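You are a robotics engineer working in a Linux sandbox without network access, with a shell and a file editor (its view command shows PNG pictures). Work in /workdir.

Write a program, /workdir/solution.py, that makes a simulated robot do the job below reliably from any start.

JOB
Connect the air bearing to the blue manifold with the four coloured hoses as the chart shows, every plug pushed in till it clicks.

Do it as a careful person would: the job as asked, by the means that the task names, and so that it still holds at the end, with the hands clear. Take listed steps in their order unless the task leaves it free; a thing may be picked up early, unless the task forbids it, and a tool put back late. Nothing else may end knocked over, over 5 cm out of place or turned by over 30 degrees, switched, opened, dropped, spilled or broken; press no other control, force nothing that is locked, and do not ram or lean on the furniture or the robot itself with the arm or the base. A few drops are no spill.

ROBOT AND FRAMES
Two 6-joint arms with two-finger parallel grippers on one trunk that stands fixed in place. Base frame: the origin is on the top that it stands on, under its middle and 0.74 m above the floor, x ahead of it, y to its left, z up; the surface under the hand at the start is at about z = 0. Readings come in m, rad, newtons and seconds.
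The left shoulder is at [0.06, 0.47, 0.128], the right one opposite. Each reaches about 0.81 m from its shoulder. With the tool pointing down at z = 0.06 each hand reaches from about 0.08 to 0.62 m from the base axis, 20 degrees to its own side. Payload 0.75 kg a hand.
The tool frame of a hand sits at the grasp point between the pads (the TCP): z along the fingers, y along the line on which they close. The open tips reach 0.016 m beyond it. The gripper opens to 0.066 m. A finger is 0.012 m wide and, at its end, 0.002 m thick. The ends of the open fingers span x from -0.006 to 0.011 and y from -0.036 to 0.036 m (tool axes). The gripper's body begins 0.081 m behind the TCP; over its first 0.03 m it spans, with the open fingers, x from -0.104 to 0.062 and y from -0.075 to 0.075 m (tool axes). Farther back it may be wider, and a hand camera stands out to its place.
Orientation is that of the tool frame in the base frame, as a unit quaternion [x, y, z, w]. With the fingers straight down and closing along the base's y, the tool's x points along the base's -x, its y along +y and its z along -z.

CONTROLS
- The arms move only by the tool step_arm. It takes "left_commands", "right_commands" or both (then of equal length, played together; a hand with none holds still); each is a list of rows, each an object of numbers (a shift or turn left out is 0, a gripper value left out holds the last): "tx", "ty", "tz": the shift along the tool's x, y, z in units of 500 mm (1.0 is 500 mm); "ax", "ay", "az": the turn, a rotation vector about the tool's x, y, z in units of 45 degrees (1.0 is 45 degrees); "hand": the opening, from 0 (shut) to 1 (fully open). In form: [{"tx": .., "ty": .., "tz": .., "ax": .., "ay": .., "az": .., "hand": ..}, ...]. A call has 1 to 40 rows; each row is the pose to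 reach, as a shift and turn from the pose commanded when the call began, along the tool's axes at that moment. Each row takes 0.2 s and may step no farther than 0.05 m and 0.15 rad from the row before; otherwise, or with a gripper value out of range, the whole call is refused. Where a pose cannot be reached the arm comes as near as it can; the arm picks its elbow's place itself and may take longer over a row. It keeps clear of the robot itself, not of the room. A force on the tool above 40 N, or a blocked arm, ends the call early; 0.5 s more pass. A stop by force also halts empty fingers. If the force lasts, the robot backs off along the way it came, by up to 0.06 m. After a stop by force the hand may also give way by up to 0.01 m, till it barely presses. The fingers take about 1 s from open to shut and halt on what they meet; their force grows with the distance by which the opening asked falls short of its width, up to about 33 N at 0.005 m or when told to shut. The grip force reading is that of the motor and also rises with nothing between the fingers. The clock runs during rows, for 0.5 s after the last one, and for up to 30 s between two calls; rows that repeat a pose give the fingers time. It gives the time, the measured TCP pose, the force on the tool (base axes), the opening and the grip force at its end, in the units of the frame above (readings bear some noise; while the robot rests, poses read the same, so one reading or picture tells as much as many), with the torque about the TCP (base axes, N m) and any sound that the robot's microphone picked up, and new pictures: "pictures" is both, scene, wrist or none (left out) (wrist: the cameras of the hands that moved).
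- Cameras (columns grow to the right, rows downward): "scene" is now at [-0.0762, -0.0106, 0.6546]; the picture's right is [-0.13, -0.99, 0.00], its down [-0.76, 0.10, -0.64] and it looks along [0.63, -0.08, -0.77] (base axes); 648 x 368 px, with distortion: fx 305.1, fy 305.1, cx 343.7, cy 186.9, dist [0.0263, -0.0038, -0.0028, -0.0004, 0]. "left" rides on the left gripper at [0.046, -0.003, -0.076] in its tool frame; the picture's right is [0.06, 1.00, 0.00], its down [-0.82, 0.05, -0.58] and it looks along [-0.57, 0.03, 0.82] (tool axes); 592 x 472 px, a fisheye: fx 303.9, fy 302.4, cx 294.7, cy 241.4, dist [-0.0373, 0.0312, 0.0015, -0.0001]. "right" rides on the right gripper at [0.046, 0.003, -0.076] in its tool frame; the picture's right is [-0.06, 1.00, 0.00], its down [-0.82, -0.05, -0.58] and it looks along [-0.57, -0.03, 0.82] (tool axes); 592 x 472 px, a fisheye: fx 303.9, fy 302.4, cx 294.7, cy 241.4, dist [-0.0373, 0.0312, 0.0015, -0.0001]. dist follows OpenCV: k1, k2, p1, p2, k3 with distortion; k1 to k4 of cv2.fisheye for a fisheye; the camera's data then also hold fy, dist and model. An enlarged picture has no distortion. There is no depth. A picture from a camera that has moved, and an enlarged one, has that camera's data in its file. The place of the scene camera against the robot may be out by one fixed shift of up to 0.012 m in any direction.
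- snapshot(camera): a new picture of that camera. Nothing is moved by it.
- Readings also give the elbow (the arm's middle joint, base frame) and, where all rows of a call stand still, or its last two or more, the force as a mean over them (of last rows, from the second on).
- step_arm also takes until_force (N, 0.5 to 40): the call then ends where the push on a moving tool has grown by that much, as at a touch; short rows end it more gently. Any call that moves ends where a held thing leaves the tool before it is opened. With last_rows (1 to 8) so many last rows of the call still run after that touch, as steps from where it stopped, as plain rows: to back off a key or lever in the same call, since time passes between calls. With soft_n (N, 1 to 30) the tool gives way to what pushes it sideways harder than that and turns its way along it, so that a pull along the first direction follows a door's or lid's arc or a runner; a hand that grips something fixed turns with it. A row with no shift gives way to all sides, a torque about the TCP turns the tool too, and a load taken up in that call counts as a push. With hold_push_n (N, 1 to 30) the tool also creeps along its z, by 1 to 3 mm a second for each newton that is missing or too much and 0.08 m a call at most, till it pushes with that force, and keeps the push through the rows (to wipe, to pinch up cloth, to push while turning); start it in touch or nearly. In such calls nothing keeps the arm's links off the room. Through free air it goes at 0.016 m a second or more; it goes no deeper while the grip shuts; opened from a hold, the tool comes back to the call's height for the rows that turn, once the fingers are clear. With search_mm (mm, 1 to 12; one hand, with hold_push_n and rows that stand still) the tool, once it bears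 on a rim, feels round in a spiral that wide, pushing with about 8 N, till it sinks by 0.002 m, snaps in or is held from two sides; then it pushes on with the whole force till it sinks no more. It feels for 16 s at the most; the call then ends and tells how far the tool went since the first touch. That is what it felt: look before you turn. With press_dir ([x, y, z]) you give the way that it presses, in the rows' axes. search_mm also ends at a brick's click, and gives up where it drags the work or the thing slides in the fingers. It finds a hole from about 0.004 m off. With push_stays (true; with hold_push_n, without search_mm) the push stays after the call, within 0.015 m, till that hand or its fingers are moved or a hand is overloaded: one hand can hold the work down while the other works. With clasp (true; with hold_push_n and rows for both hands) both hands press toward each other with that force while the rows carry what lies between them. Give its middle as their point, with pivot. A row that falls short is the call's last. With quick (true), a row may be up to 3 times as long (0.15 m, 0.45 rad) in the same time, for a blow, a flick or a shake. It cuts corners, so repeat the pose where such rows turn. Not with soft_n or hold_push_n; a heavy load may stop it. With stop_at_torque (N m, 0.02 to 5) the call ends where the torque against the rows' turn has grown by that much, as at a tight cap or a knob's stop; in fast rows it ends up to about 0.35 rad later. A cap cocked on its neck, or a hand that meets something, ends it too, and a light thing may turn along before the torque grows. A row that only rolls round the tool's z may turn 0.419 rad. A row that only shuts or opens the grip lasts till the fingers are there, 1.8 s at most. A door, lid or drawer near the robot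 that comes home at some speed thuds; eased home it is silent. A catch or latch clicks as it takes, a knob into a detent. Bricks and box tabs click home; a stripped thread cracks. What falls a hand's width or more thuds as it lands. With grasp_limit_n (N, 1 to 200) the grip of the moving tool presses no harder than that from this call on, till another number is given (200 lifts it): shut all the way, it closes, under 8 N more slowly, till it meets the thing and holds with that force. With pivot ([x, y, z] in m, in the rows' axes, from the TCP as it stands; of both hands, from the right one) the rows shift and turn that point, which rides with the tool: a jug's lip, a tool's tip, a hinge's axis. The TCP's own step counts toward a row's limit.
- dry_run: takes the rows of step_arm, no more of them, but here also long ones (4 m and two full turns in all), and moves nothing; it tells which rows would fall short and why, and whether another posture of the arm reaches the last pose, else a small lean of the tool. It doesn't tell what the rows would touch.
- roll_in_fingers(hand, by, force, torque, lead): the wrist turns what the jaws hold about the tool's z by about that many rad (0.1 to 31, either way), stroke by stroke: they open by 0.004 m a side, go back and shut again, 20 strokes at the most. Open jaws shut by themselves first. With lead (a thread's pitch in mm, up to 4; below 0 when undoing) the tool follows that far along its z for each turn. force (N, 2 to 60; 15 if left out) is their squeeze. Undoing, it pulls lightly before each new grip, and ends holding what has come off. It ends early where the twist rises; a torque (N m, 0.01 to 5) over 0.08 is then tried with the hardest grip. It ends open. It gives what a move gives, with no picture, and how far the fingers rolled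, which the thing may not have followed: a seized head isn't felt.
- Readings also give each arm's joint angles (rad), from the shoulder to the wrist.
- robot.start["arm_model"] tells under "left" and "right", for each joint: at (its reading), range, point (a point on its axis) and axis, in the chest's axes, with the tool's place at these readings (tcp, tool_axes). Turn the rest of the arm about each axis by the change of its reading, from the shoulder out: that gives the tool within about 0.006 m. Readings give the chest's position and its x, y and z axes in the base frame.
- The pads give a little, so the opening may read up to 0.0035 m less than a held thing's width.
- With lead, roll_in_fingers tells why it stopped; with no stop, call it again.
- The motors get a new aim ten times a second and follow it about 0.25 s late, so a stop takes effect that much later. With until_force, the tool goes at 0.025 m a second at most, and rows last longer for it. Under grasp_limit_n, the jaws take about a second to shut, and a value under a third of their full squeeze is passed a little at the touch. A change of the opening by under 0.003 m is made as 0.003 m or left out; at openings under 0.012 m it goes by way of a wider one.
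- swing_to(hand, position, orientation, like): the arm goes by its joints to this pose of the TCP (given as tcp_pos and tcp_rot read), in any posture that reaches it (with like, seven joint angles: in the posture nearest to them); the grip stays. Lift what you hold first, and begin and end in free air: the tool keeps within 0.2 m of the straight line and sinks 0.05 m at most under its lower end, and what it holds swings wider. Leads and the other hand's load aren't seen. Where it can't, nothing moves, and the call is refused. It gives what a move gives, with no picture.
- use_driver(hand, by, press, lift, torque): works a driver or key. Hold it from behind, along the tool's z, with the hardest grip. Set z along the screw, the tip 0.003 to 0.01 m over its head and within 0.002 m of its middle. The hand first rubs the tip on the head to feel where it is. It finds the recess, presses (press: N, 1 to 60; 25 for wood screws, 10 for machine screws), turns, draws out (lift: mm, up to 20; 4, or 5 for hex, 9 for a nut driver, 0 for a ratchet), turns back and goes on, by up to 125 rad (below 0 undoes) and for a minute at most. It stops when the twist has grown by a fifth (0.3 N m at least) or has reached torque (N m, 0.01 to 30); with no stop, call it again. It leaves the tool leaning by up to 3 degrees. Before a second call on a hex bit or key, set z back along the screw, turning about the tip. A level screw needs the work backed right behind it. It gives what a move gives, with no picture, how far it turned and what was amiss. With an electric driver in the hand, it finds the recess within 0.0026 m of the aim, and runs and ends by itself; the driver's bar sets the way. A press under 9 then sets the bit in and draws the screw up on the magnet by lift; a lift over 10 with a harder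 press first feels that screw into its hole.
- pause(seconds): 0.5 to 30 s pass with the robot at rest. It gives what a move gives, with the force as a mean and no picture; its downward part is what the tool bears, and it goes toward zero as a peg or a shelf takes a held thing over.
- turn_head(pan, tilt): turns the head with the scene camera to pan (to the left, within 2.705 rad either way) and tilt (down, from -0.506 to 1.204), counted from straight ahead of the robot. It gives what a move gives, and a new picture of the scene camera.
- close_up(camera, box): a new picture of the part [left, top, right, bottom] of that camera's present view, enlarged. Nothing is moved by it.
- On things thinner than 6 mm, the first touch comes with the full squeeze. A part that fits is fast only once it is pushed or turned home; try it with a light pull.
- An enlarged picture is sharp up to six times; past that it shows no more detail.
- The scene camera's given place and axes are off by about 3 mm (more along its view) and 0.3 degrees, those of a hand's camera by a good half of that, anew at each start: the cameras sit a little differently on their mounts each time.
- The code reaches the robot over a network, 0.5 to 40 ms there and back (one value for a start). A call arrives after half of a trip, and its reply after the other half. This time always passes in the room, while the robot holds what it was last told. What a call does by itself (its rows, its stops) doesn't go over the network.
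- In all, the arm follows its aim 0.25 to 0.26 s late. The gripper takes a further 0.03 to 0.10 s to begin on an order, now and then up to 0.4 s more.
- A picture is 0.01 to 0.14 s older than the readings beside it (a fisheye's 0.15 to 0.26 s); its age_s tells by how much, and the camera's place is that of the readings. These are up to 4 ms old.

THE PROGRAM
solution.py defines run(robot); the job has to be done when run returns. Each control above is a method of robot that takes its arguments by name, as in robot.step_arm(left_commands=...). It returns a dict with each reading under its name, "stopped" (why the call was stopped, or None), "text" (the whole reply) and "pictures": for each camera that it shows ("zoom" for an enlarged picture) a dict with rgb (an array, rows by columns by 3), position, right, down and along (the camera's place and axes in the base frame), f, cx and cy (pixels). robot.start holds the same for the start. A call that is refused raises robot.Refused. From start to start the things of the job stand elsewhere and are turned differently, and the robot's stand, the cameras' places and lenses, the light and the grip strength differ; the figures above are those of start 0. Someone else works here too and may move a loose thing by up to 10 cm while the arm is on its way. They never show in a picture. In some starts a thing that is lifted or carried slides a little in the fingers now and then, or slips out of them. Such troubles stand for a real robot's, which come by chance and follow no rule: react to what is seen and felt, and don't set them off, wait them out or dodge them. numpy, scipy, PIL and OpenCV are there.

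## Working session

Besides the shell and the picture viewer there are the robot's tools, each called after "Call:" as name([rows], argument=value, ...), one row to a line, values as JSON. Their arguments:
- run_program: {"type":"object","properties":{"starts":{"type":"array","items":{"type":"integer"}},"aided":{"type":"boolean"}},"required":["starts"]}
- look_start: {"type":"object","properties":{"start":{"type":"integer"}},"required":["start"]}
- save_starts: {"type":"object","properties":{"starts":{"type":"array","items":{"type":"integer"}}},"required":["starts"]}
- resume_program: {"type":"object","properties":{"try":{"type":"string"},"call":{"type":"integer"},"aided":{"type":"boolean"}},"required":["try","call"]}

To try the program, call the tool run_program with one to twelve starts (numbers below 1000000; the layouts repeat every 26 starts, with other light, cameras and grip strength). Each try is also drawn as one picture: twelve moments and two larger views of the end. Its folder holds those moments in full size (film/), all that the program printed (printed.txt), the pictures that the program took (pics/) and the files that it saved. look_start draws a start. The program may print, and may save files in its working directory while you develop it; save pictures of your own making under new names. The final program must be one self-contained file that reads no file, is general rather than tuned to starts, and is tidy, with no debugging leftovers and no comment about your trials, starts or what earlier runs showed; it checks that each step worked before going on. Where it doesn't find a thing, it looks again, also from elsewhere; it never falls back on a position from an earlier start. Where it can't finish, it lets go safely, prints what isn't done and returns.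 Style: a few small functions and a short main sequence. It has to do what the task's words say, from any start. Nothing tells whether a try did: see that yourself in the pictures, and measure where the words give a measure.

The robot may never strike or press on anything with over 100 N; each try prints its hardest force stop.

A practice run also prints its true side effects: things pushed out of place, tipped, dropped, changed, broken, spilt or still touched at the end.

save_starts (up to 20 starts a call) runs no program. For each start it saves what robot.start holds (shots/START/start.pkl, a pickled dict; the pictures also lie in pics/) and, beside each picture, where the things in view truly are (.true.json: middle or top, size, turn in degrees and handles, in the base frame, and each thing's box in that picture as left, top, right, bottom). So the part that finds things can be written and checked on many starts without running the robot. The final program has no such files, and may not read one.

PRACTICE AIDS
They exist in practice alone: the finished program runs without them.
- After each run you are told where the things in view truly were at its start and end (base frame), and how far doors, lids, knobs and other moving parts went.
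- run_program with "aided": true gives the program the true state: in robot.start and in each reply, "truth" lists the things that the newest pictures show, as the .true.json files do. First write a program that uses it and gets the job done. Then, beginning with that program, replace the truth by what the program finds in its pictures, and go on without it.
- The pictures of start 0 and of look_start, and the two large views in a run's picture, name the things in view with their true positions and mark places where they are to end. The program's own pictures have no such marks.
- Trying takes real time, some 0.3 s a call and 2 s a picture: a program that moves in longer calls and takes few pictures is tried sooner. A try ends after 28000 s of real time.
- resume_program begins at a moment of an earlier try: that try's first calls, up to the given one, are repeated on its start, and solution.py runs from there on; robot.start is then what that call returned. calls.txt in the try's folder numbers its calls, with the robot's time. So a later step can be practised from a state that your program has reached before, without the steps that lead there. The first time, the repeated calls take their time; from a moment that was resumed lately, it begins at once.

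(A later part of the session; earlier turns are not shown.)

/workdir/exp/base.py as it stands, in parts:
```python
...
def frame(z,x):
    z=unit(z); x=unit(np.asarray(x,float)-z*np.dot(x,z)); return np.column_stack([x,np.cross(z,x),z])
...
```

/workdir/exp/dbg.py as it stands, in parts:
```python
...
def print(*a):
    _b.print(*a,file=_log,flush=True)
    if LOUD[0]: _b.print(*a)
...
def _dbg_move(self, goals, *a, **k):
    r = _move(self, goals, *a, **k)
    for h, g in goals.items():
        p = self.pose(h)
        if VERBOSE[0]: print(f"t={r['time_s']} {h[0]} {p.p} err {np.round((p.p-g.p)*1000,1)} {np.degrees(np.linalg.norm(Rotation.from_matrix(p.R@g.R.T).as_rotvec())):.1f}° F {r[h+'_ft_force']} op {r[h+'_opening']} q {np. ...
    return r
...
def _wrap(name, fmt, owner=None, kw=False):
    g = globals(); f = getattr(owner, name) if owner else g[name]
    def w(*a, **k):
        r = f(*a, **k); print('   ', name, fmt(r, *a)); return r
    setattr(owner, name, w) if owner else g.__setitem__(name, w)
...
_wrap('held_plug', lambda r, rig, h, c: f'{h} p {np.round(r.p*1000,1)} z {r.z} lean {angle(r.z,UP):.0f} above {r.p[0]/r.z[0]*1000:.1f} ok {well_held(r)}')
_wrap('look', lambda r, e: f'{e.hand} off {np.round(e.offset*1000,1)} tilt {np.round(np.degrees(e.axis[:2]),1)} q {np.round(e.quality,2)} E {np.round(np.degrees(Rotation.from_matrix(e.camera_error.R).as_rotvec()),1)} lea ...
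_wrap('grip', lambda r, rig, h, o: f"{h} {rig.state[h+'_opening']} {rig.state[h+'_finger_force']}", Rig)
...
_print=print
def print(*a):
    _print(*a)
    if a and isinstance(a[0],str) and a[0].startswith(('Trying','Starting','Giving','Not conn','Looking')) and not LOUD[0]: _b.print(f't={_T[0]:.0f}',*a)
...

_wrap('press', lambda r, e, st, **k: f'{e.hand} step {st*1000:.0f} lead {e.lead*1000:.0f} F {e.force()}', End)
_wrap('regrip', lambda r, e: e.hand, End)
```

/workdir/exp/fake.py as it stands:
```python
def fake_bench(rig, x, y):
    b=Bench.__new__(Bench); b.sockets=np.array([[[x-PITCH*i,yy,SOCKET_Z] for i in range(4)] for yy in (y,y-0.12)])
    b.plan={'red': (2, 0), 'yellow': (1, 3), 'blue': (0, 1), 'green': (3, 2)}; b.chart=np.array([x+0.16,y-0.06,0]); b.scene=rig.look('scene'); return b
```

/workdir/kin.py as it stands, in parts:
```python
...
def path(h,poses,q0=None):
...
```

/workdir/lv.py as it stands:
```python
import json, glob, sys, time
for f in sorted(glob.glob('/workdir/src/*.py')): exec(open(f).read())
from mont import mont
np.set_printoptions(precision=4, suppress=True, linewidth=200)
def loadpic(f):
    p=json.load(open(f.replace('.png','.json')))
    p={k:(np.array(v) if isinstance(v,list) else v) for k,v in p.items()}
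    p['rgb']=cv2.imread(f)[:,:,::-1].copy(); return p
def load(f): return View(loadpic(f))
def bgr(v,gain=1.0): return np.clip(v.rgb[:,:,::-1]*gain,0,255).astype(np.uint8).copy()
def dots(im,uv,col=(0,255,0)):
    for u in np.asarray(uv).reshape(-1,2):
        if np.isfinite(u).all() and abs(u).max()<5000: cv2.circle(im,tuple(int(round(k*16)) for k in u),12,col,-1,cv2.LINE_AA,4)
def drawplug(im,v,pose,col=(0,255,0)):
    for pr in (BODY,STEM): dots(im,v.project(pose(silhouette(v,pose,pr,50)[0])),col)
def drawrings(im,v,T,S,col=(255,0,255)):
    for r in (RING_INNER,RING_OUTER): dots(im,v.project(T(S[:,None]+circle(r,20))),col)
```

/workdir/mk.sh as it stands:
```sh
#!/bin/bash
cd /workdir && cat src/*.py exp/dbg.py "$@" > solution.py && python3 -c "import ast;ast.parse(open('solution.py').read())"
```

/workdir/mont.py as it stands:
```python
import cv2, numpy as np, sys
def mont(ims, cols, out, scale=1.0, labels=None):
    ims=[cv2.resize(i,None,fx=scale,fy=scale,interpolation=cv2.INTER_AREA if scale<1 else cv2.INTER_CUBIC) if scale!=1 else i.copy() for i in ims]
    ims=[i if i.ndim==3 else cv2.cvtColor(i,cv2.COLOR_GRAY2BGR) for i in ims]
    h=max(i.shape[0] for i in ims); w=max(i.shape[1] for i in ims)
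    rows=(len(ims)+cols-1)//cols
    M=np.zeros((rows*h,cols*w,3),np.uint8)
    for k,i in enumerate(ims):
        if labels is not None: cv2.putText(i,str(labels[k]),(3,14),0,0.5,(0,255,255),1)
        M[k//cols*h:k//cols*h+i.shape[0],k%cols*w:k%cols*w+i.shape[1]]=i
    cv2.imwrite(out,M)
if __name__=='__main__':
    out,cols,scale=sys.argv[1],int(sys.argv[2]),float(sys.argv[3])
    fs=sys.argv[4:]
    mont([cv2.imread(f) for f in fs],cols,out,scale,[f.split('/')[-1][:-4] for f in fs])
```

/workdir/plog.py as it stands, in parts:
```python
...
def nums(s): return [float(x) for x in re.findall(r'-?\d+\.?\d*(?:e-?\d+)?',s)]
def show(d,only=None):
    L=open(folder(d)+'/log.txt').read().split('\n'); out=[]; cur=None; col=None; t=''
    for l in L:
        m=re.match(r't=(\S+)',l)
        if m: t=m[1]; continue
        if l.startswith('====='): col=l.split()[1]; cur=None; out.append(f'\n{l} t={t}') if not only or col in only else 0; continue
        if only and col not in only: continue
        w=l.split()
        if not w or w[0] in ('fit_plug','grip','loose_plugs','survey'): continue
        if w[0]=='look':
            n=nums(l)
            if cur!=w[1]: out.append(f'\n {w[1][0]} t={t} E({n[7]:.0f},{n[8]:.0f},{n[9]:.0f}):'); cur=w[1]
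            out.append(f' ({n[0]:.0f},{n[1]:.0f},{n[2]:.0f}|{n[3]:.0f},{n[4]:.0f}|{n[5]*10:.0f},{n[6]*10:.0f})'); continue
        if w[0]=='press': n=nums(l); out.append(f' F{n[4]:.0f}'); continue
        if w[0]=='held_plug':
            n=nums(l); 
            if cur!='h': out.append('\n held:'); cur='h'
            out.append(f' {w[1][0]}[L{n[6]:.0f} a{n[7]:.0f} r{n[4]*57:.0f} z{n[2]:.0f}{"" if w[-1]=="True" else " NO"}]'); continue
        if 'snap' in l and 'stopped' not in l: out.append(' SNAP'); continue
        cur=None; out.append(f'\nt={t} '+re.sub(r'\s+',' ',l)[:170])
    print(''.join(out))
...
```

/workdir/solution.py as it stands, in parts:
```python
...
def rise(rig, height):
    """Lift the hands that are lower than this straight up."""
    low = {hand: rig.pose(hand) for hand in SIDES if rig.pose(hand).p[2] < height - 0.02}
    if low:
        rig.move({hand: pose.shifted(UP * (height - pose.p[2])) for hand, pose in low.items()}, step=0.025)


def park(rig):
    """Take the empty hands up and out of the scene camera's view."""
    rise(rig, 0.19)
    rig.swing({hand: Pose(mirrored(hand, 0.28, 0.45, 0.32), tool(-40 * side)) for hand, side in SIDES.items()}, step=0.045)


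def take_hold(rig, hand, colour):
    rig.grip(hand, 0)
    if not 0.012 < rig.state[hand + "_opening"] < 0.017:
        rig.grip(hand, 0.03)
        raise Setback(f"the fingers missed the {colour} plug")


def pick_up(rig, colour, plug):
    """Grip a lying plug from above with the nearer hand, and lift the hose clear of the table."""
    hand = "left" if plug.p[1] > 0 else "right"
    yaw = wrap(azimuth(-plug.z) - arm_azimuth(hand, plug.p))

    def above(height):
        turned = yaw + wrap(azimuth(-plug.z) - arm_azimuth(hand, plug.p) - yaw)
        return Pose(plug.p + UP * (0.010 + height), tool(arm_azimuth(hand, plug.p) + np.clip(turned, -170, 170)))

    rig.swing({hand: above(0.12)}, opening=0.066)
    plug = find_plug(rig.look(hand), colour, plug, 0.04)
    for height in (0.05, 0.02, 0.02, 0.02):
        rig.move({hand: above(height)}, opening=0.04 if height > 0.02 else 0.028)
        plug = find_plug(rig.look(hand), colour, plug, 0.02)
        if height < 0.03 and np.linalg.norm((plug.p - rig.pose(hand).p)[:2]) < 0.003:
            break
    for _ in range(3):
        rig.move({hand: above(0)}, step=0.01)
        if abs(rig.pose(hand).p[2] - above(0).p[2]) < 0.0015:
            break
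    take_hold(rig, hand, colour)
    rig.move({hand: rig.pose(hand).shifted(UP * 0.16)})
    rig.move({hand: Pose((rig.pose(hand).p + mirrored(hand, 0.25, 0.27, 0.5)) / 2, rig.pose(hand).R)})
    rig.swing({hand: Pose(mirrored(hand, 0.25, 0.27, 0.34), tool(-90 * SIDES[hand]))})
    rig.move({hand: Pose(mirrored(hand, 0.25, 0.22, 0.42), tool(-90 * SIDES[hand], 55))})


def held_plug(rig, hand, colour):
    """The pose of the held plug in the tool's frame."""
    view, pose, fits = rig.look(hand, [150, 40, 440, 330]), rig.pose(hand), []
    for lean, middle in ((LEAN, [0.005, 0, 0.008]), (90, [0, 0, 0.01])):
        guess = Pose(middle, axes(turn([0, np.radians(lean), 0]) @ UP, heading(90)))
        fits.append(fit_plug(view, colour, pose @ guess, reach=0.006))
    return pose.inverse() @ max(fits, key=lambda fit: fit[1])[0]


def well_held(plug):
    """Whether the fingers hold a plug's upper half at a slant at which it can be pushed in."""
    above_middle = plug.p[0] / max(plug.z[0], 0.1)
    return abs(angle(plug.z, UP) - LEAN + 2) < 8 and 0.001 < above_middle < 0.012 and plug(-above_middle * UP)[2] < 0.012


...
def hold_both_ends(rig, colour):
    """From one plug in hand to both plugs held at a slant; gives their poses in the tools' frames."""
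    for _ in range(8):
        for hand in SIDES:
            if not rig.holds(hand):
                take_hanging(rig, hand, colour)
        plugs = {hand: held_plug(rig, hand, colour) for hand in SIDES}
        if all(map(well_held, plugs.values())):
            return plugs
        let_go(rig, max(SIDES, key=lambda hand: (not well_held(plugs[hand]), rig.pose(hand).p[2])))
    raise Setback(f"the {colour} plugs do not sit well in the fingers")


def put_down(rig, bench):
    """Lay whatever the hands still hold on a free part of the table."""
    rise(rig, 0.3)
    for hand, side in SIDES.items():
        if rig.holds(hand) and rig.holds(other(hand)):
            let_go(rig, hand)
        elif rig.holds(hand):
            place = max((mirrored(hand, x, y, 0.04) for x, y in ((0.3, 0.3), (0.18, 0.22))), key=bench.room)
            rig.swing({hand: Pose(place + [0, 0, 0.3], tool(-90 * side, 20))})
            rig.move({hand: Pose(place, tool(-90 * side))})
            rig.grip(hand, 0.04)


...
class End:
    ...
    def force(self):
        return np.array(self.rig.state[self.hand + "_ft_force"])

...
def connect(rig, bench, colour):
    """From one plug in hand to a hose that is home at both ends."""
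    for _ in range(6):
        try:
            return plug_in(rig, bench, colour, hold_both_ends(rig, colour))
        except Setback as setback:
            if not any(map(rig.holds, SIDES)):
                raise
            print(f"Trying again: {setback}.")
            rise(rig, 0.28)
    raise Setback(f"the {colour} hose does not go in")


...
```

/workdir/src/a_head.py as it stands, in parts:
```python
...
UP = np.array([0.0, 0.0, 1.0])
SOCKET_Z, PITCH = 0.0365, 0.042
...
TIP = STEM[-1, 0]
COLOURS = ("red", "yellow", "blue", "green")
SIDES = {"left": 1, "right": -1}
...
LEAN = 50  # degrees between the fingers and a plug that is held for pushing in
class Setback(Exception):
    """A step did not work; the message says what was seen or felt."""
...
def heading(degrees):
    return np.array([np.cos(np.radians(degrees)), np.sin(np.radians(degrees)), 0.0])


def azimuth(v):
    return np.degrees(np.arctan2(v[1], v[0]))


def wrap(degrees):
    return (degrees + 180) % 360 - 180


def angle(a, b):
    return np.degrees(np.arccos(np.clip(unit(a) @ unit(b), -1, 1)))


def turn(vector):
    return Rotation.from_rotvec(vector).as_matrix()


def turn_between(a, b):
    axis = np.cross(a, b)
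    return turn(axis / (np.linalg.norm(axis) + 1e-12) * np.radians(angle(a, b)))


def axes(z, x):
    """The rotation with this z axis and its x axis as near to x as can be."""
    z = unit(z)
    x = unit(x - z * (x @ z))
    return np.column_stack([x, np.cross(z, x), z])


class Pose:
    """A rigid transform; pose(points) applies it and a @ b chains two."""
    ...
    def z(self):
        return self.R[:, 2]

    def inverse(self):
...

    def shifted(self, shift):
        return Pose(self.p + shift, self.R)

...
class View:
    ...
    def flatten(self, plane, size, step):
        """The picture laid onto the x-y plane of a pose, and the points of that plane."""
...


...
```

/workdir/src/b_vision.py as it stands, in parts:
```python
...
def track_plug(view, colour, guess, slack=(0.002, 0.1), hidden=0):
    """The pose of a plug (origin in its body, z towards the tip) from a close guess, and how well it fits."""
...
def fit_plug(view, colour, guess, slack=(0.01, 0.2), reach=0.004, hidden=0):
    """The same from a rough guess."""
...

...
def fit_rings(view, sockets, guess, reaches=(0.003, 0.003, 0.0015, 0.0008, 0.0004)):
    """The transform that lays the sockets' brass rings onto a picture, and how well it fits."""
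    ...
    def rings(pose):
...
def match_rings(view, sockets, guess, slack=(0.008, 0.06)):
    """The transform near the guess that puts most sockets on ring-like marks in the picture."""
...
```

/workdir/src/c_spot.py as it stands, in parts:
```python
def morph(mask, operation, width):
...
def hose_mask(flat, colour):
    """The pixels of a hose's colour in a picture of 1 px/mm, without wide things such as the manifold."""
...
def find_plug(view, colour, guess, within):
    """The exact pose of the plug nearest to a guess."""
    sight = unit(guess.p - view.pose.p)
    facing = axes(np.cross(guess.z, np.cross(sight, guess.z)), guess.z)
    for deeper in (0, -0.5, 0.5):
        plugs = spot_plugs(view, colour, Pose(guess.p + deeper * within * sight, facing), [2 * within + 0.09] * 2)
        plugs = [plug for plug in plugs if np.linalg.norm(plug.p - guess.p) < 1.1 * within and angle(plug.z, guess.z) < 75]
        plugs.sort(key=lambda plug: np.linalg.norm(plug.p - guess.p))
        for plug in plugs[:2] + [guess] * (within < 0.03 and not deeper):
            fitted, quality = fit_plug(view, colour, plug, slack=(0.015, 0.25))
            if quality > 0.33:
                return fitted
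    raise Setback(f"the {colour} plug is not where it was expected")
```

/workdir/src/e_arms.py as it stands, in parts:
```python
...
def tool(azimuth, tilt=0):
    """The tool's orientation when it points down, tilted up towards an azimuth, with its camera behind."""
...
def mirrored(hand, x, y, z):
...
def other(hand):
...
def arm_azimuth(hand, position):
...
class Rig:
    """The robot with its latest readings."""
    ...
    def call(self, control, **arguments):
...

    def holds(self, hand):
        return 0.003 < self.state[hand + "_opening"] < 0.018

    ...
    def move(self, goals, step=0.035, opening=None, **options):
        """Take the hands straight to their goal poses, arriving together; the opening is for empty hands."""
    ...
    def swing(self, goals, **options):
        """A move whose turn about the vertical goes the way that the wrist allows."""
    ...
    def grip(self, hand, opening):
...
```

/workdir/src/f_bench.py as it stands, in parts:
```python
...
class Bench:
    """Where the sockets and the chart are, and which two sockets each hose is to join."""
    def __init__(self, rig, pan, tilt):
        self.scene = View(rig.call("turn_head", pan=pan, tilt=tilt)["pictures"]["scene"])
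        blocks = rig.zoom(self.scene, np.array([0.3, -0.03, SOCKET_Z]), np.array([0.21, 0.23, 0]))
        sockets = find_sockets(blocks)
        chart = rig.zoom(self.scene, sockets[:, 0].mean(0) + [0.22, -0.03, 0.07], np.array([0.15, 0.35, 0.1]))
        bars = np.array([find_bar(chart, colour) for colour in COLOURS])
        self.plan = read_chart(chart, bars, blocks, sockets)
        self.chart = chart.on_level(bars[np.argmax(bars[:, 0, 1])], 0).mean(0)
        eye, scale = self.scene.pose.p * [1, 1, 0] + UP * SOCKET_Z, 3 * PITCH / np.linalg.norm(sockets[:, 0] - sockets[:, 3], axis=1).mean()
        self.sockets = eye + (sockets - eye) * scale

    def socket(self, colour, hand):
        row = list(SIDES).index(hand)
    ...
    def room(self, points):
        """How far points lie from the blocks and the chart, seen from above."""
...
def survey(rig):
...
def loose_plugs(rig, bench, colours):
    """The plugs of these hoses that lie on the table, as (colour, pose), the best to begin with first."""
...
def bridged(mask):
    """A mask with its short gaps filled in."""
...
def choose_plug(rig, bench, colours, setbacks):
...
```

View /workdir/tmp/m.png

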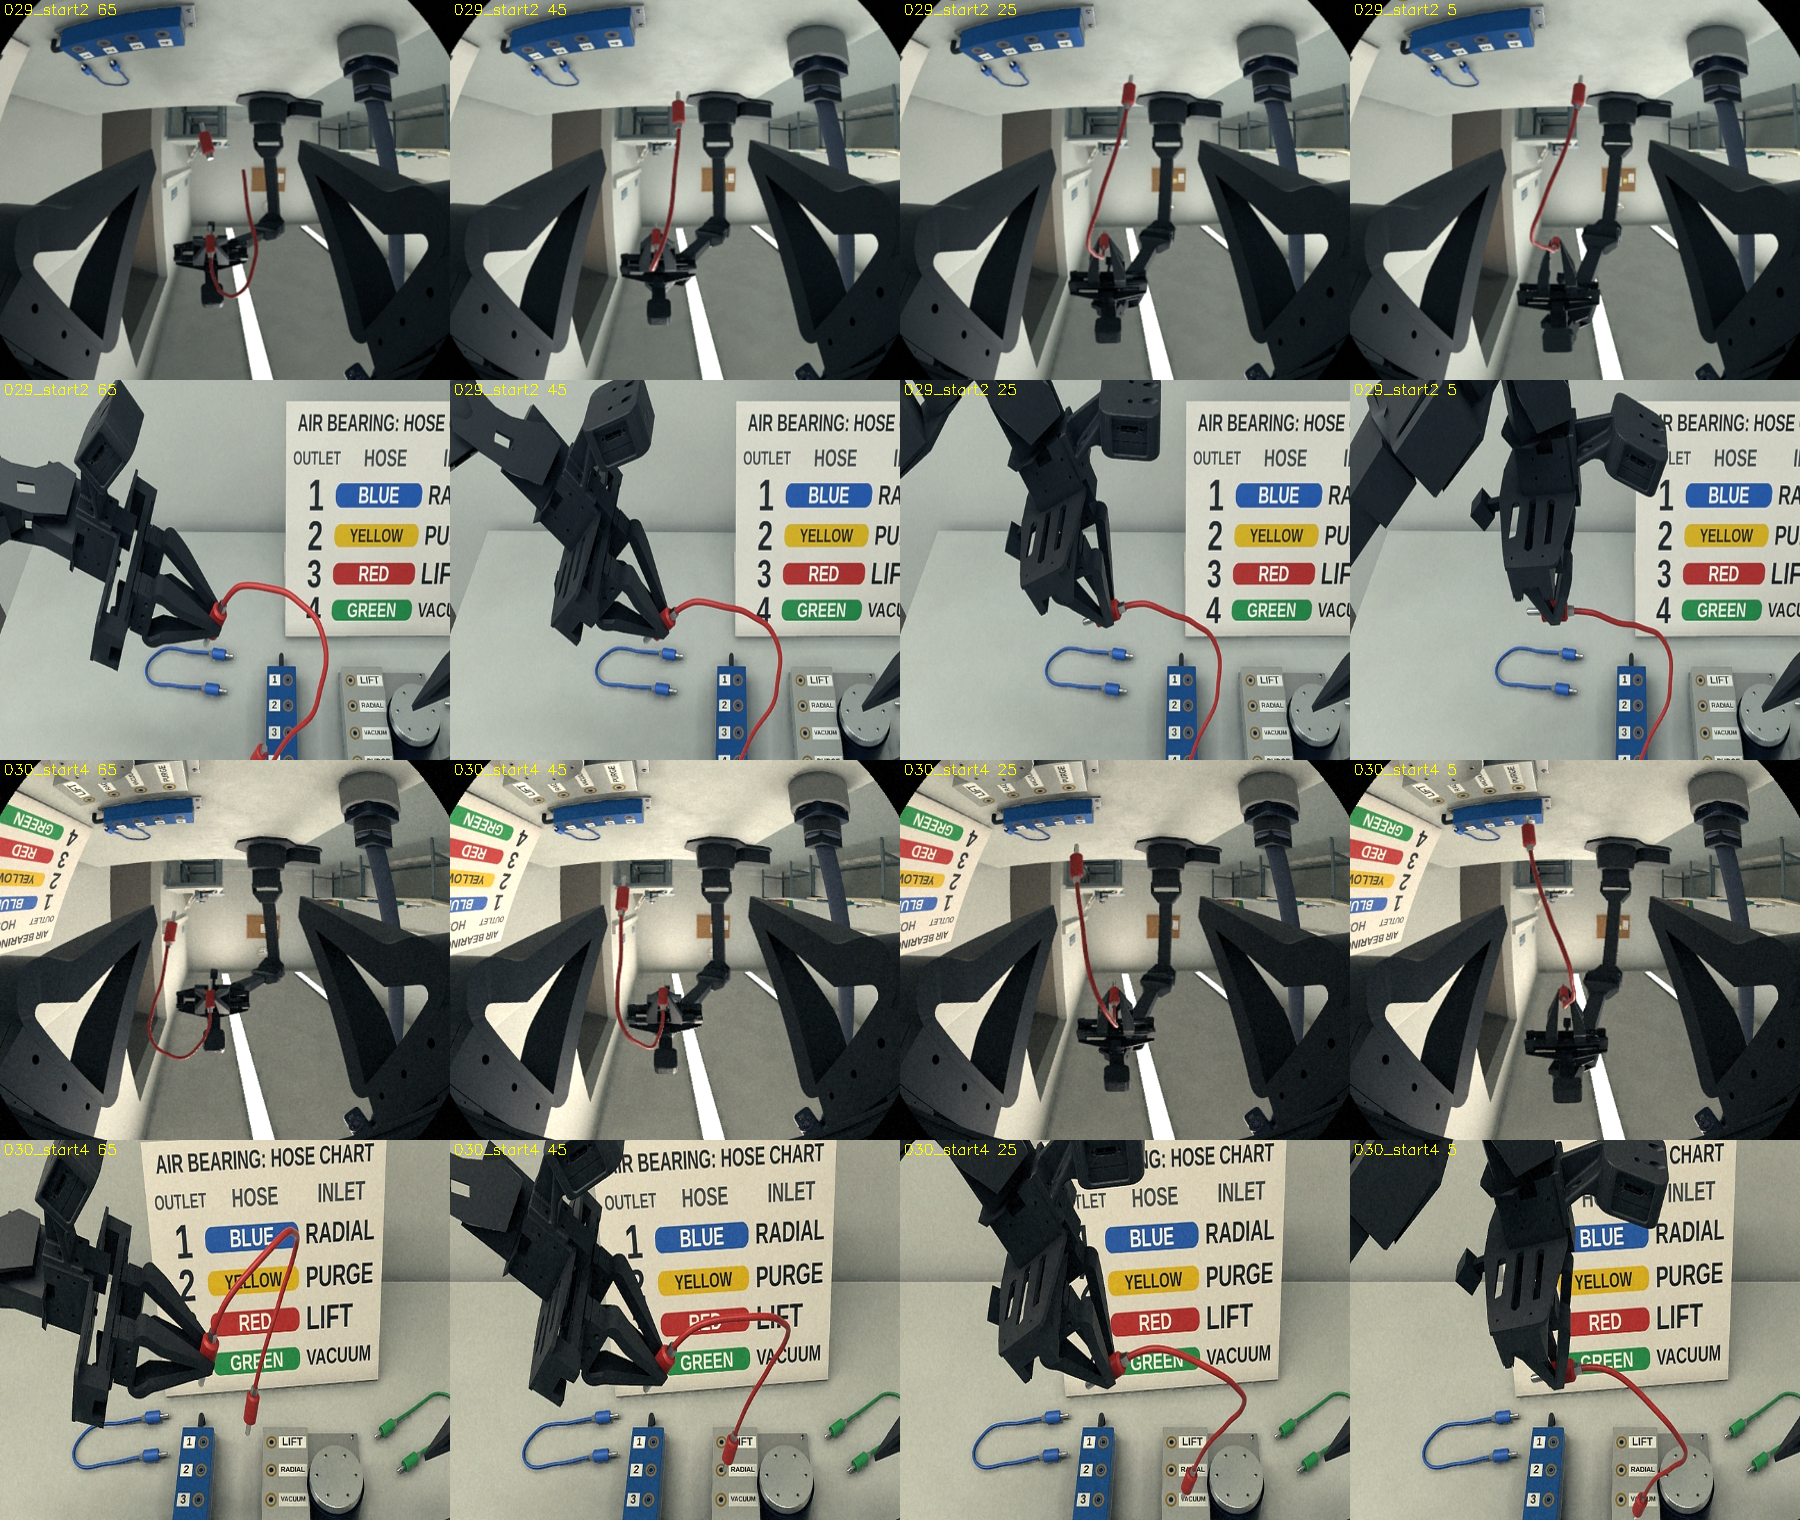

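```bash
cd /workdir && cp -r src tmp/src_028 && cat > src/g_handle.py <<'EOF'


# ---------------------------------------------------------------- getting both plugs in hand

def inward(hand, y, z, tilt):
    """A tool pose over the middle of the bench that faces the other hand."""
    return Pose(mirrored(hand, 0.25, y, z), tool(-90 * SIDES[hand], tilt))


def rise(rig, height):
    """Lift the hands that are lower than this straight up."""
    low = {hand: rig.pose(hand) for hand in SIDES if rig.pose(hand).p[2] < height - 0.02}
    if low:
        rig.move({hand: pose.shifted(UP * (height - pose.p[2])) for hand, pose in low.items()}, step=0.025)


def park(rig):
    """Take the empty hands up and out of the scene camera's view."""
    rise(rig, 0.19)
    rig.swing({hand: Pose(mirrored(hand, 0.28, 0.45, 0.32), tool(-40 * side)) for hand, side in SIDES.items()}, step=0.045)


def take_hold(rig, hand, colour):
    rig.grip(hand, 0)
    if not 0.012 < rig.state[hand + "_opening"] < 0.017:
        rig.grip(hand, 0.03)
        raise Setback(f"the fingers missed the {colour} plug")


def pick_up(rig, colour, plug):
    """Grip a lying plug from above with the nearer hand, and lift the hose clear of the table."""
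    hand = "left" if plug.p[1] > 0 else "right"
    yaw = wrap(azimuth(-plug.z) - arm_azimuth(hand, plug.p))

    def above(height):
        turned = yaw + wrap(azimuth(-plug.z) - arm_azimuth(hand, plug.p) - yaw)
        return Pose(plug.p + UP * (0.010 + height), tool(arm_azimuth(hand, plug.p) + np.clip(turned, -170, 170)))

    rig.swing({hand: above(0.12)}, opening=0.066)
    plug = find_plug(rig.look(hand), colour, plug, 0.04)
    for height in (0.05, 0.02, 0.02, 0.02):
        rig.move({hand: above(height)}, opening=0.04 if height > 0.02 else 0.028)
        plug = find_plug(rig.look(hand), colour, plug, 0.02)
        if height < 0.03 and np.linalg.norm((plug.p - rig.pose(hand).p)[:2]) < 0.003:
            break
    for _ in range(3):
        rig.move({hand: above(0)}, step=0.01)
        if rig.force(hand)[2] > 10:
            rig.move({hand: rig.pose(hand).shifted(UP * rig.force(hand)[2] / 3000)})
            break
        if abs(rig.pose(hand).p[2] - above(0).p[2]) < 0.0015:
            break
    take_hold(rig, hand, colour)
    rig.move({hand: rig.pose(hand).shifted(UP * 0.16)})
    rig.move({hand: Pose((rig.pose(hand).p + mirrored(hand, 0.25, 0.27, 0.5)) / 2, rig.pose(hand).R)})
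    rig.swing({hand: inward(hand, 0.27, 0.34, 0)})
    rig.move({hand: inward(hand, 0.22, 0.42, 55)})


def held_plug(rig, hand, colour):
    """The pose of the held plug in the tool's frame."""
    view, pose, fits = rig.look(hand, [150, 40, 440, 330]), rig.pose(hand), []
    for lean, middle in ((LEAN, [0.005, 0, 0.008]), (90, [0, 0, 0.01])):
        guess = Pose(middle, axes(turn([0, np.radians(lean), 0]) @ UP, heading(90)))
        fits.append(fit_plug(view, colour, pose @ guess, reach=0.006))
    return pose.inverse() @ max(fits, key=lambda fit: fit[1])[0]


def well_held(plug):
    """Whether the fingers hold a plug's upper half at a slant at which it can be pushed in."""
    above_middle = plug.p[0] / max(plug.z[0], 0.1)
    return abs(angle(plug.z, UP) - LEAN + 2) < 8 and 0.001 < above_middle < 0.012 and plug(-above_middle * UP)[2] < 0.012


def dangling(holder, plug):
    """The pose in which the holder lets the hose arch over towards the other hand, and where its free plug then hangs."""
    pose = inward(holder, 0.09, 0.37, max(angle(plug.z, UP) - 42, 10))
    return pose, Pose(mirrored(holder, 0.25, 0.02, 0.215), axes(mirrored(holder, 0, 0.15, -1), heading(0)))


def take_hanging(rig, hand, colour):
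    """Let the hose dangle from the other hand, and grip its free plug at a slant."""
    holder, ahead = other(hand), heading(-90 * SIDES[hand])
    top, plug = dangling(holder, held_plug(rig, holder, colour))
    lookout = plug.p - 0.13 * ahead + 0.06 * UP + np.random.uniform(-0.01, 0.01, 3)
    rig.move({holder: top, hand: Pose(lookout, tool(azimuth(ahead), 70))}, opening=0.066)
    rig.call("pause", seconds=2)
    plug = find_plug(rig.look(hand), colour, plug, 0.08)
    # The tool stays rolled a little against the plug, so that the hose passes beside the hand's housing.
    askew = 0.25 * heading(0) * np.sign(top.p[0] - plug(-0.13 * UP)[0])

    def grasp(back):
        return Pose(plug(-0.004 * UP) - 0.004 * R[:, 2] - back * ahead, R)

    for back in (0.045, 0.012, 0, 0, 0):
        if back:
            R = axes(plug.z + askew, ahead) @ axes(-UP, heading(0)).T @ tool(0, LEAN)
        rig.move({hand: grasp(back)})
        plug = find_plug(rig.look(hand), colour, plug, 0.025 + back / 3)
        if back == 0 and np.linalg.norm((rig.pose(hand).p - grasp(0).p) * [0.4, 1, 1]) < 0.002:
            break
    take_hold(rig, hand, colour)


def let_go(rig, hand, plugs):
    """Release one of the two held plugs where it will hang from the other hand."""
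    holder = other(hand)
    top, plug = dangling(holder, plugs[holder])
    rig.move({either: inward(either, 0.08, 0.3, 55) for either in SIDES})
    rig.move({holder: top, hand: Pose(plug.p, tool(-90 * SIDES[hand], min(angle(plugs[hand].z, UP) + 10, 75)))})
    rig.grip(hand, 0.066)
    rig.move({hand: rig.pose(hand).shifted(mirrored(hand, 0, 0.1, 0))})


def shake_out(rig, holder):
    """Turn the holding hand over and back, so that a hose that is caught on it or on itself drops free."""
    rig.move({other(holder): rig.pose(other(holder)).shifted(mirrored(holder, 0, -0.08, 0))})
    rig.move({holder: inward(holder, 0.22, 0.46, 80), other(holder): inward(other(holder), 0.15, 0.3, 60)})
    for roll in (90, 180, 90, 0):
        rig.move({holder: inward(holder, 0.22, 0.46, 80) @ Pose(R=turn(UP * np.radians(roll) * SIDES[holder]))})


def hold_both_ends(rig, colour):
    """From one plug in hand to both plugs held at a slant; gives their poses in the tools' frames."""
    for _ in range(10):
        empty = [hand for hand in SIDES if not rig.holds(hand)]
        if len(empty) == 2:
            raise Setback(f"the {colour} hose has slipped out of the fingers")
        try:
            for hand in empty:
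                take_hanging(rig, hand, colour)
        except Setback as setback:
            print(f"Trying again: {setback}.")
            if rig.holds(other(hand)):
                shake_out(rig, other(hand))
            continue
        plugs = {hand: held_plug(rig, hand, colour) for hand in SIDES}
        if all(map(well_held, plugs.values())):
            return plugs
        let_go(rig, max(SIDES, key=lambda hand: (not well_held(plugs[hand]), rig.pose(hand).p[2])), plugs)
    raise Setback(f"the {colour} plugs do not come to sit well in the fingers")


def put_down(rig, bench):
    """Lay whatever the hands still hold on a free part of the table."""
    rise(rig, 0.3)
    for hand, side in SIDES.items():
        if rig.holds(hand) and rig.holds(other(hand)):
            rig.grip(hand, 0.066)
            rig.move({hand: rig.pose(hand).shifted(mirrored(hand, 0, 0.1, 0))})
        elif rig.holds(hand):
            place = max((mirrored(hand, x, y, 0.04) for x, y in ((0.3, 0.3), (0.18, 0.22))), key=bench.room)
            rig.swing({hand: Pose(place + [0, 0, 0.3], tool(-90 * side, 20))})
            rig.move({hand: Pose(place, tool(-90 * side))})
            rig.grip(hand, 0.04)
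EOF
cat > src/h_insert.py <<'EOF'


# ---------------------------------------------------------------- plugging in

class End:
    """One hand with its plug, steered to its socket by the hand's camera."""

    def __init__(self, rig, bench, hand, colour, plug):
        self.rig, self.hand, self.colour, self.plug = rig, hand, colour, plug
        self.socket = bench.socket(colour, hand)
        self.rings = np.array(sorted(bench.sockets.reshape(-1, 3), key=lambda ring: np.linalg.norm(ring - self.socket)))
        self.error = bench.errors[hand]
        self.offset, self.axis, self.lead = 0.05 * UP, -UP, 0.0

    def over_socket(self, height, back=0):
        """The tool pose that puts the plug upright this high over the socket and this far short of it."""
        side = SIDES[self.hand]
        R = tool(-side * max(90, 22 - side * arm_azimuth(self.hand, self.socket)), LEAN)
        R = self.error.R @ turn_between(R @ self.plug.z, -UP) @ R
        return Pose(self.error(self.socket + [0, side * back, height]) - R @ self.plug(TIP * UP), R)

    def locate(self):
        """Find the sockets in the hand's camera, which is not quite where the readings put it."""
        view = self.rig.look(self.hand)
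        guesses = [match_rings(view, self.rings, self.error.shifted(UP * higher)) for higher in (0, 0.012, -0.01)]
        error, quality = max((fit_rings(view, self.rings, guess) for guess in guesses + [self.error]), key=lambda fit: fit[1])
        if quality < 0.1:
            raise Setback(f"the {self.colour} plug's socket is not in view")
        self.error = error

    def look(self):
        """Measure where the plug's tip is from the socket, and how the plug leans."""
        view, pose = self.rig.look(self.hand, [150, 0, 440, 290]), self.rig.pose(self.hand)
        if not self.rig.holds(self.hand):
            raise Setback(f"the {self.colour} plug has slipped out of the fingers")
        error, _ = fit_rings(view, self.rings, self.error)
        self.support = fit_rings(view, self.rings[:1], error, [0.0004])[1]
        if self.support > 0.22:
            self.error = error
        else:
            self.locate()
        sunk = SOCKET_Z - (self.error.inverse() @ pose @ self.plug)(TIP * UP)[2]
        hidden = (sunk + 0.0005) * (sunk > 0.002)
        plug, self.quality = track_plug(view, self.colour, pose @ self.plug, hidden=hidden)
        if self.quality < 0.45:
            plug, self.quality = max((plug, self.quality), fit_plug(view, self.colour, pose @ self.plug, hidden=hidden), key=lambda fit: fit[1])
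        self.plug, plug = pose.inverse() @ plug, self.error.inverse() @ plug
        self.offset, self.axis = plug(TIP * UP) - self.socket, plug.z

    def aim(self):
        """Bring the tip nearer to the socket's mouth; it goes the last bit down only when it is right over the hole."""
        pose, height = self.rig.pose(self.hand), self.offset[2]
        goal = max(height / 2, 0.002)
        if np.linalg.norm(self.offset[:2]) < 0.0015 and height < 0.005:
            goal = height - 0.003
        if height > 0.006:
            pose = pose.turned(turn_between(self.axis, -UP), pose(self.plug(TIP * UP)))
        self.rig.move({self.hand: pose.shifted(UP * goal - self.offset)}, step=0.005)

    def press(self, step, steer=0.7):
        """Push the plug a little deeper while leaning it back upright, as a cocked stem jams.

        The soft arm pushes straight down only when it is also led towards its shoulder; the lead is
        the part of the way that the arm takes up.
        """
        pose, outward = self.rig.pose(self.hand), heading(arm_azimuth(self.hand, self.socket))
        goal = pose.turned(turn_between(self.axis * [steer, steer, 1], -UP), pose(self.plug((TIP + 0.03) * UP)))
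        self.rig.move({self.hand: goal.shifted(self.rig.force(self.hand) * [1e-4, 1e-4, 0] - step * (UP + 0.3 * outward))}, step=0.004)
        self.lead += step + (self.rig.pose(self.hand).p - pose.p)[2]

    def enter(self):
        """Set the stem into the socket as far as it goes with a light push."""
        for _ in range(3):
            self.rig.move({self.hand: self.over_socket(0.015)}, step=0.015)
            for _ in range(24):
                self.look()
                if self.offset[2] < -0.008:
                    return
                if self.rig.force(self.hand)[2] > 18:
                    break
                if self.offset[2] < -0.002:
                    self.press(0.003)
                else:
                    self.aim()
            self.withdraw()
        raise Setback(f"the {self.colour} plug does not enter its socket")

    def withdraw(self):
        """Draw a plug that is not yet home straight out of its socket."""
        for _ in range(14):
            if self.offset[2] > 0.002 or not self.rig.holds(self.hand):
                return
            self.press(-0.004)
            self.look()
        raise Setback(f"the {self.colour} plug sticks in its socket")

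    def push_home(self):
        """Push ever harder till the plug clicks, then take the load off; tells whether it clicked."""
        clicks = self.rig.clicks
        for _ in range(16):
            self.look()
            if self.rig.clicks > clicks:
                break
            self.press(0.004 if self.rig.force(self.hand)[2] < 27 else 0)
        self.press(-self.lead, steer=0)
        self.look()
        return self.rig.clicks > clicks

    def regrip(self):
        """Take a new grip on the plug where it stands in its socket."""
        pose = self.rig.pose(self.hand)
        self.rig.grip(self.hand, 0.02)
        self.rig.move({self.hand: pose.shifted(pose(self.plug(-0.005 * UP)) - pose(0.004 * UP))}, step=0.004)
        take_hold(self.rig, self.hand, self.colour)
        self.plug, self.lead = held_plug(self.rig, self.hand, self.colour), 0.0

    def seat(self):
        for _ in range(3):
            if self.push_home():
                return
            self.regrip()
        raise Setback(f"the {self.colour} plug does not click")


def set_in(rig, bench, colour):
    """From one plug in hand to both stems standing in their sockets."""
    for _ in range(4):
        ends = [End(rig, bench, hand, colour, plug) for hand, plug in hold_both_ends(rig, colour).items()]
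        try:
            for height in (0.21, 0.07, 0.035):
                rig.move({end.hand: end.over_socket(height, back=0.015) for end in ends}, step=0.025)
            for end in ends:
                end.locate()
                bench.errors[end.hand] = end.error
            rig.move({end.hand: end.over_socket(0.02) for end in ends}, step=0.015)
            for end in ends:
                end.enter()
            return ends
        except Setback as setback:
            print(f"Trying again: {setback}.")
            for end in ends:
                end.withdraw()
            rise(rig, 0.28)
    raise Setback(f"the {colour} hose does not go in")


def release(rig):
    """Open both hands and draw them back from the sockets."""
    for hand in SIDES:
        rig.grip(hand, 0.026)
    rig.move({hand: rig.pose(hand) @ Pose(-0.05 * UP) for hand in SIDES}, step=0.015)
    rig.move({hand: rig.pose(hand).shifted(mirrored(hand, 0, 0.08, 0.1)) for hand in SIDES})
EOF
cat > src/i_main.py <<'EOF'


# ---------------------------------------------------------------- the job

def run(robot):
    rig, todo = Rig(robot), list(COLOURS)
    try:
        park(rig)
        bench = survey(rig)
        for setbacks in range(8):
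            try:
                while todo:
                    colour, plug = choose_plug(rig, bench, todo, setbacks)
                    pick_up(rig, colour, plug)
                    for end in set_in(rig, bench, colour):
                        end.seat()
                    todo.remove(colour)
                    release(rig)
                    park(rig)
                return
            except Setback as setback:
                print(f"Starting over: {setback}.")
                put_down(rig, bench)
                park(rig)
    except (Setback, robot.Refused) as reason:
        print(f"Giving up: {reason}.")
    print("Not connected:", ", ".join(todo))
EOF
python3 - <<'EOF'
s=open('src/e_arms.py').read()
s=s.replace('''    def holds(self, hand):''','''    def force(self, hand):
        return np.array(self.state[hand + "_ft_force"])

    def holds(self, hand):''')
open('src/e_arms.py','w').write(s)
s=open('src/f_bench.py').read()
s=s.replace('''        self.sockets = eye + (sockets - eye) * scale
''','''        self.sockets = eye + (sockets - eye) * scale
        self.errors = {hand: Pose() for hand in SIDES}  # how far each hand's camera sees the sockets off these places
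''')
open('src/f_bench.py','w').write(s)
s=open('src/c_spot.py').read()
s=s.replace("if quality > 0.33:","if quality > 0.33 and np.linalg.norm(fitted.p - guess.p) < 1.1 * within + 0.015:")
open('src/c_spot.py','w').write(s)
s=open('exp/dbg.py').read()
s=s.replace("q {np.round(e.quality,2)} E {np.round(np.degrees(Rotation.from_matrix(e.camera_error.R).as_rotvec()),1)}","q {np.round([e.quality,e.support],2)} E {np.round(np.degrees(Rotation.from_matrix(e.error.R).as_rotvec()),1)}")
s=s.replace("e.force()","e.rig.force(e.hand)")
s+='''
_wrap('locate', lambda r, e: f'{e.hand} {np.round((e.error(e.socket)-e.socket)*1000)}', End)
_wrap('shake_out', lambda r, rig, h: h)
_wrap('find_plug', lambda r, v, c, g, w: f'{r.p} {r.z} moved {np.round((r.p-g.p)*1000)}')
_P=[0]
_call3=Rig.call
def _c3(self,control,**k):
    r=_call3(self,control,**k)
    if control in ('snapshot','close_up','turn_head'): _print(f'pic {_P[0]} {k.get("camera")}'); _P[0]+=1
    return r
Rig.call=_c3
'''
open('exp/dbg.py','w').write(s)
s=open('plog.py').read()
s=s.replace("if not w or w[0] in ('fit_plug','grip','loose_plugs','survey'): continue","""if w[:1]==['pic']: P=w[1]; continue
        if w[:1]==['locate']: out.append(f' LOC{w[1][0]}{nums(l)}'.replace('.0','').replace(', ',',')); continue
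        if not w or w[0] in ('fit_plug','grip','loose_plugs','survey','find_plug'): continue""").replace("out.append(f'\\nt={t} '+","out.append(f'\\nt={t} p{P} '+").replace("t=''","t=''; P=0")
open('plog.py','w').write(s)
s=open('exp/fake.py').read()
s=s.replace("b.scene=","b.errors={h:Pose() for h in SIDES}; b.scene=")
open('exp/fake.py','w').write(s)
EOF
cat > t21.py <<'EOF'
from kin import *
np.set_printoptions(precision=2)
for h in SIDES:
    P=[inward(h,.27,.34,0),inward(h,.22,.42,55),inward(h,.09,.37,48),inward(h,.09,.37,10),inward(h,.22,.46,80)]+[inward(h,.22,.46,80)@Pose(R=turn(UP*np.radians(r)*SIDES[h])) for r in (90,180,90,0)]+[inward(h,.15,.3,60),inward(h,.08,.3,55),inward(h,-.02,.215,75),inward(h,.11,.275,70)]
    o,Q=path(h,P)
    for q,e in o: print(h,q,round(e,3))
EOF
python3 t21.py; ./mk.sh
```

```text
left [ 0.81 -0.21  0.    1.42 -0.    1.93 -0.76] 0.0
left [ 0.43 -0.43  0.    1.63  0.85  1.46 -1.02] 0.0
left [ 0.88 -0.17  0.    1.51  0.54  1.16 -0.74] 0.0
left [ 1.07  0.31  0.    0.66  0.09  2.02 -0.46] 0.0
left [ 0.27 -0.5   0.    1.82  1.33  1.36 -1.27] 0.0
left [ 0.27 -0.5   0.    1.82  1.33  1.35 -2.84] 0.0
left [ 0.27 -0.5   0.    1.82  1.33  1.35 -4.41] 0.0
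left [ 0.27 -0.5   0.    1.82  1.33  1.35 -2.84] 0.0
left [ 0.27 -0.5   0.    1.82  1.33  1.36 -1.27] 0.0
left [ 0.66 -0.39  0.    2.05  0.99  0.96 -1.3 ] 0.0
left [ 0.87 -0.21  0.    1.84  0.78  0.85 -1.03] 0.0
left [ 1.    0.12  0.    1.99  1.92  0.59 -2.15] 0.0
left [ 0.74 -0.29  0.    2.17  1.37  0.79 -1.66] 0.0
right [ 0.81 -0.21  0.    1.42 -0.    1.93 -0.76] 0.0
right [ 0.43 -0.43  0.    1.63  0.85  1.46 -1.02] 0.0
right [ 0.88 -0.17  0.    1.51  0.54  1.16 -0.74] 0.0
right [ 1.07  0.31  0.    0.66  0.09  2.02 -0.46] 0.0
right [ 0.27 -0.51  0.    1.82  1.33  1.36 -1.27] 0.0
right [ 0.27 -0.51  0.    1.82  1.33  1.35 -2.84] 0.0
right [ 0.27 -0.51  0.    1.82  1.33  1.36 -4.41] 0.0
right [ 0.27 -0.51  0.    1.82  1.33  1.35 -2.84] 0.0
right [ 0.27 -0.51  0.    1.82  1.33  1.36 -1.27] 0.0
right [ 0.66 -0.39  0.    2.05  0.99  0.96 -1.29] 0.0
right [ 0.87 -0.21  0.    1.84  0.78  0.85 -1.03] 0.0
right [ 1.    0.12  0.    1.99  1.92  0.59 -2.15] 0.0
right [ 0.74 -0.29  0.    2.17  1.37  0.79 -1.65] 0.0
```

```bash
cd /workdir && sed -i 's/turn(UP \* np.radians(roll) \* SIDES\[holder\])/turn(-UP * np.radians(roll) * SIDES[holder])/' src/g_handle.py && sed -i 's/self.error(self.socket + \[0, side \* back, height\])/self.error(self.socket) + [0, side * back, height]/' src/h_insert.py && cat > t22.py <<'EOF'
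from lv import *
class R:
    def __init__(s,d): s.f=iter(sorted(glob.glob(d+'/00[2-6]*.png')))
    def call(s,*a,**k): return {'pictures':{'scene':loadpic(next(s.f))}}
    def zoom(s,*a): s.last=load(next(s.f)); return s.last
ims=[];names=[]
for k in map(int,sys.argv[1:]):
    r=R(f'survey/{k}'); b=Bench(r,0,0); views=[]
    z=r.zoom; r.zoom=lambda *a:(views.append(z(*a)) or views[-1])
    P=loose_plugs(r,b,list(COLOURS)); print(k,[(c,*(p.p[:2]*100).round().astype(int).tolist()) for c,p in P])
    for v,y in zip(views,(0.24,-0.3)):
        flat,pts=v.flatten(Pose([0.29,y,0.008]),(0.62,0.66),0.001)
        m={c:hose_mask(flat,c)&(b.room(pts)>0.01) for c in COLOURS}
        for c in COLOURS:
            others=sum(m.values())>m[c]
            n=(others & (morph(m[c], cv2.MORPH_CLOSE, 3) == 0) & (bridged(m[c]) > 0)).sum()
            if n: print('    ',c,n)
        if y>0:
            im=np.clip(flat[:,:,::-1]*1.3,0,255).astype(np.uint8); ims.append(im[150:560,100:520].copy()); names.append(k)
mont(ims,4,'tmp/m.png',1.1,[str(n) for n in names])
EOF
python3 t22.py 0 5 8 9 18 19 1 10; ./mk.sh
```

```text
Traceback (most recent call last):
  File "/workdir/t22.py", line 8, in <module>
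    r=R(f'survey/{k}'); b=Bench(r,0,0); views=[]
                          ~~~~~^^^^^^^
  File "<string>", line 27, in __init__
  File "<string>", line 17, in find_bar
lv.Setback: the chart's red row is not in view
```

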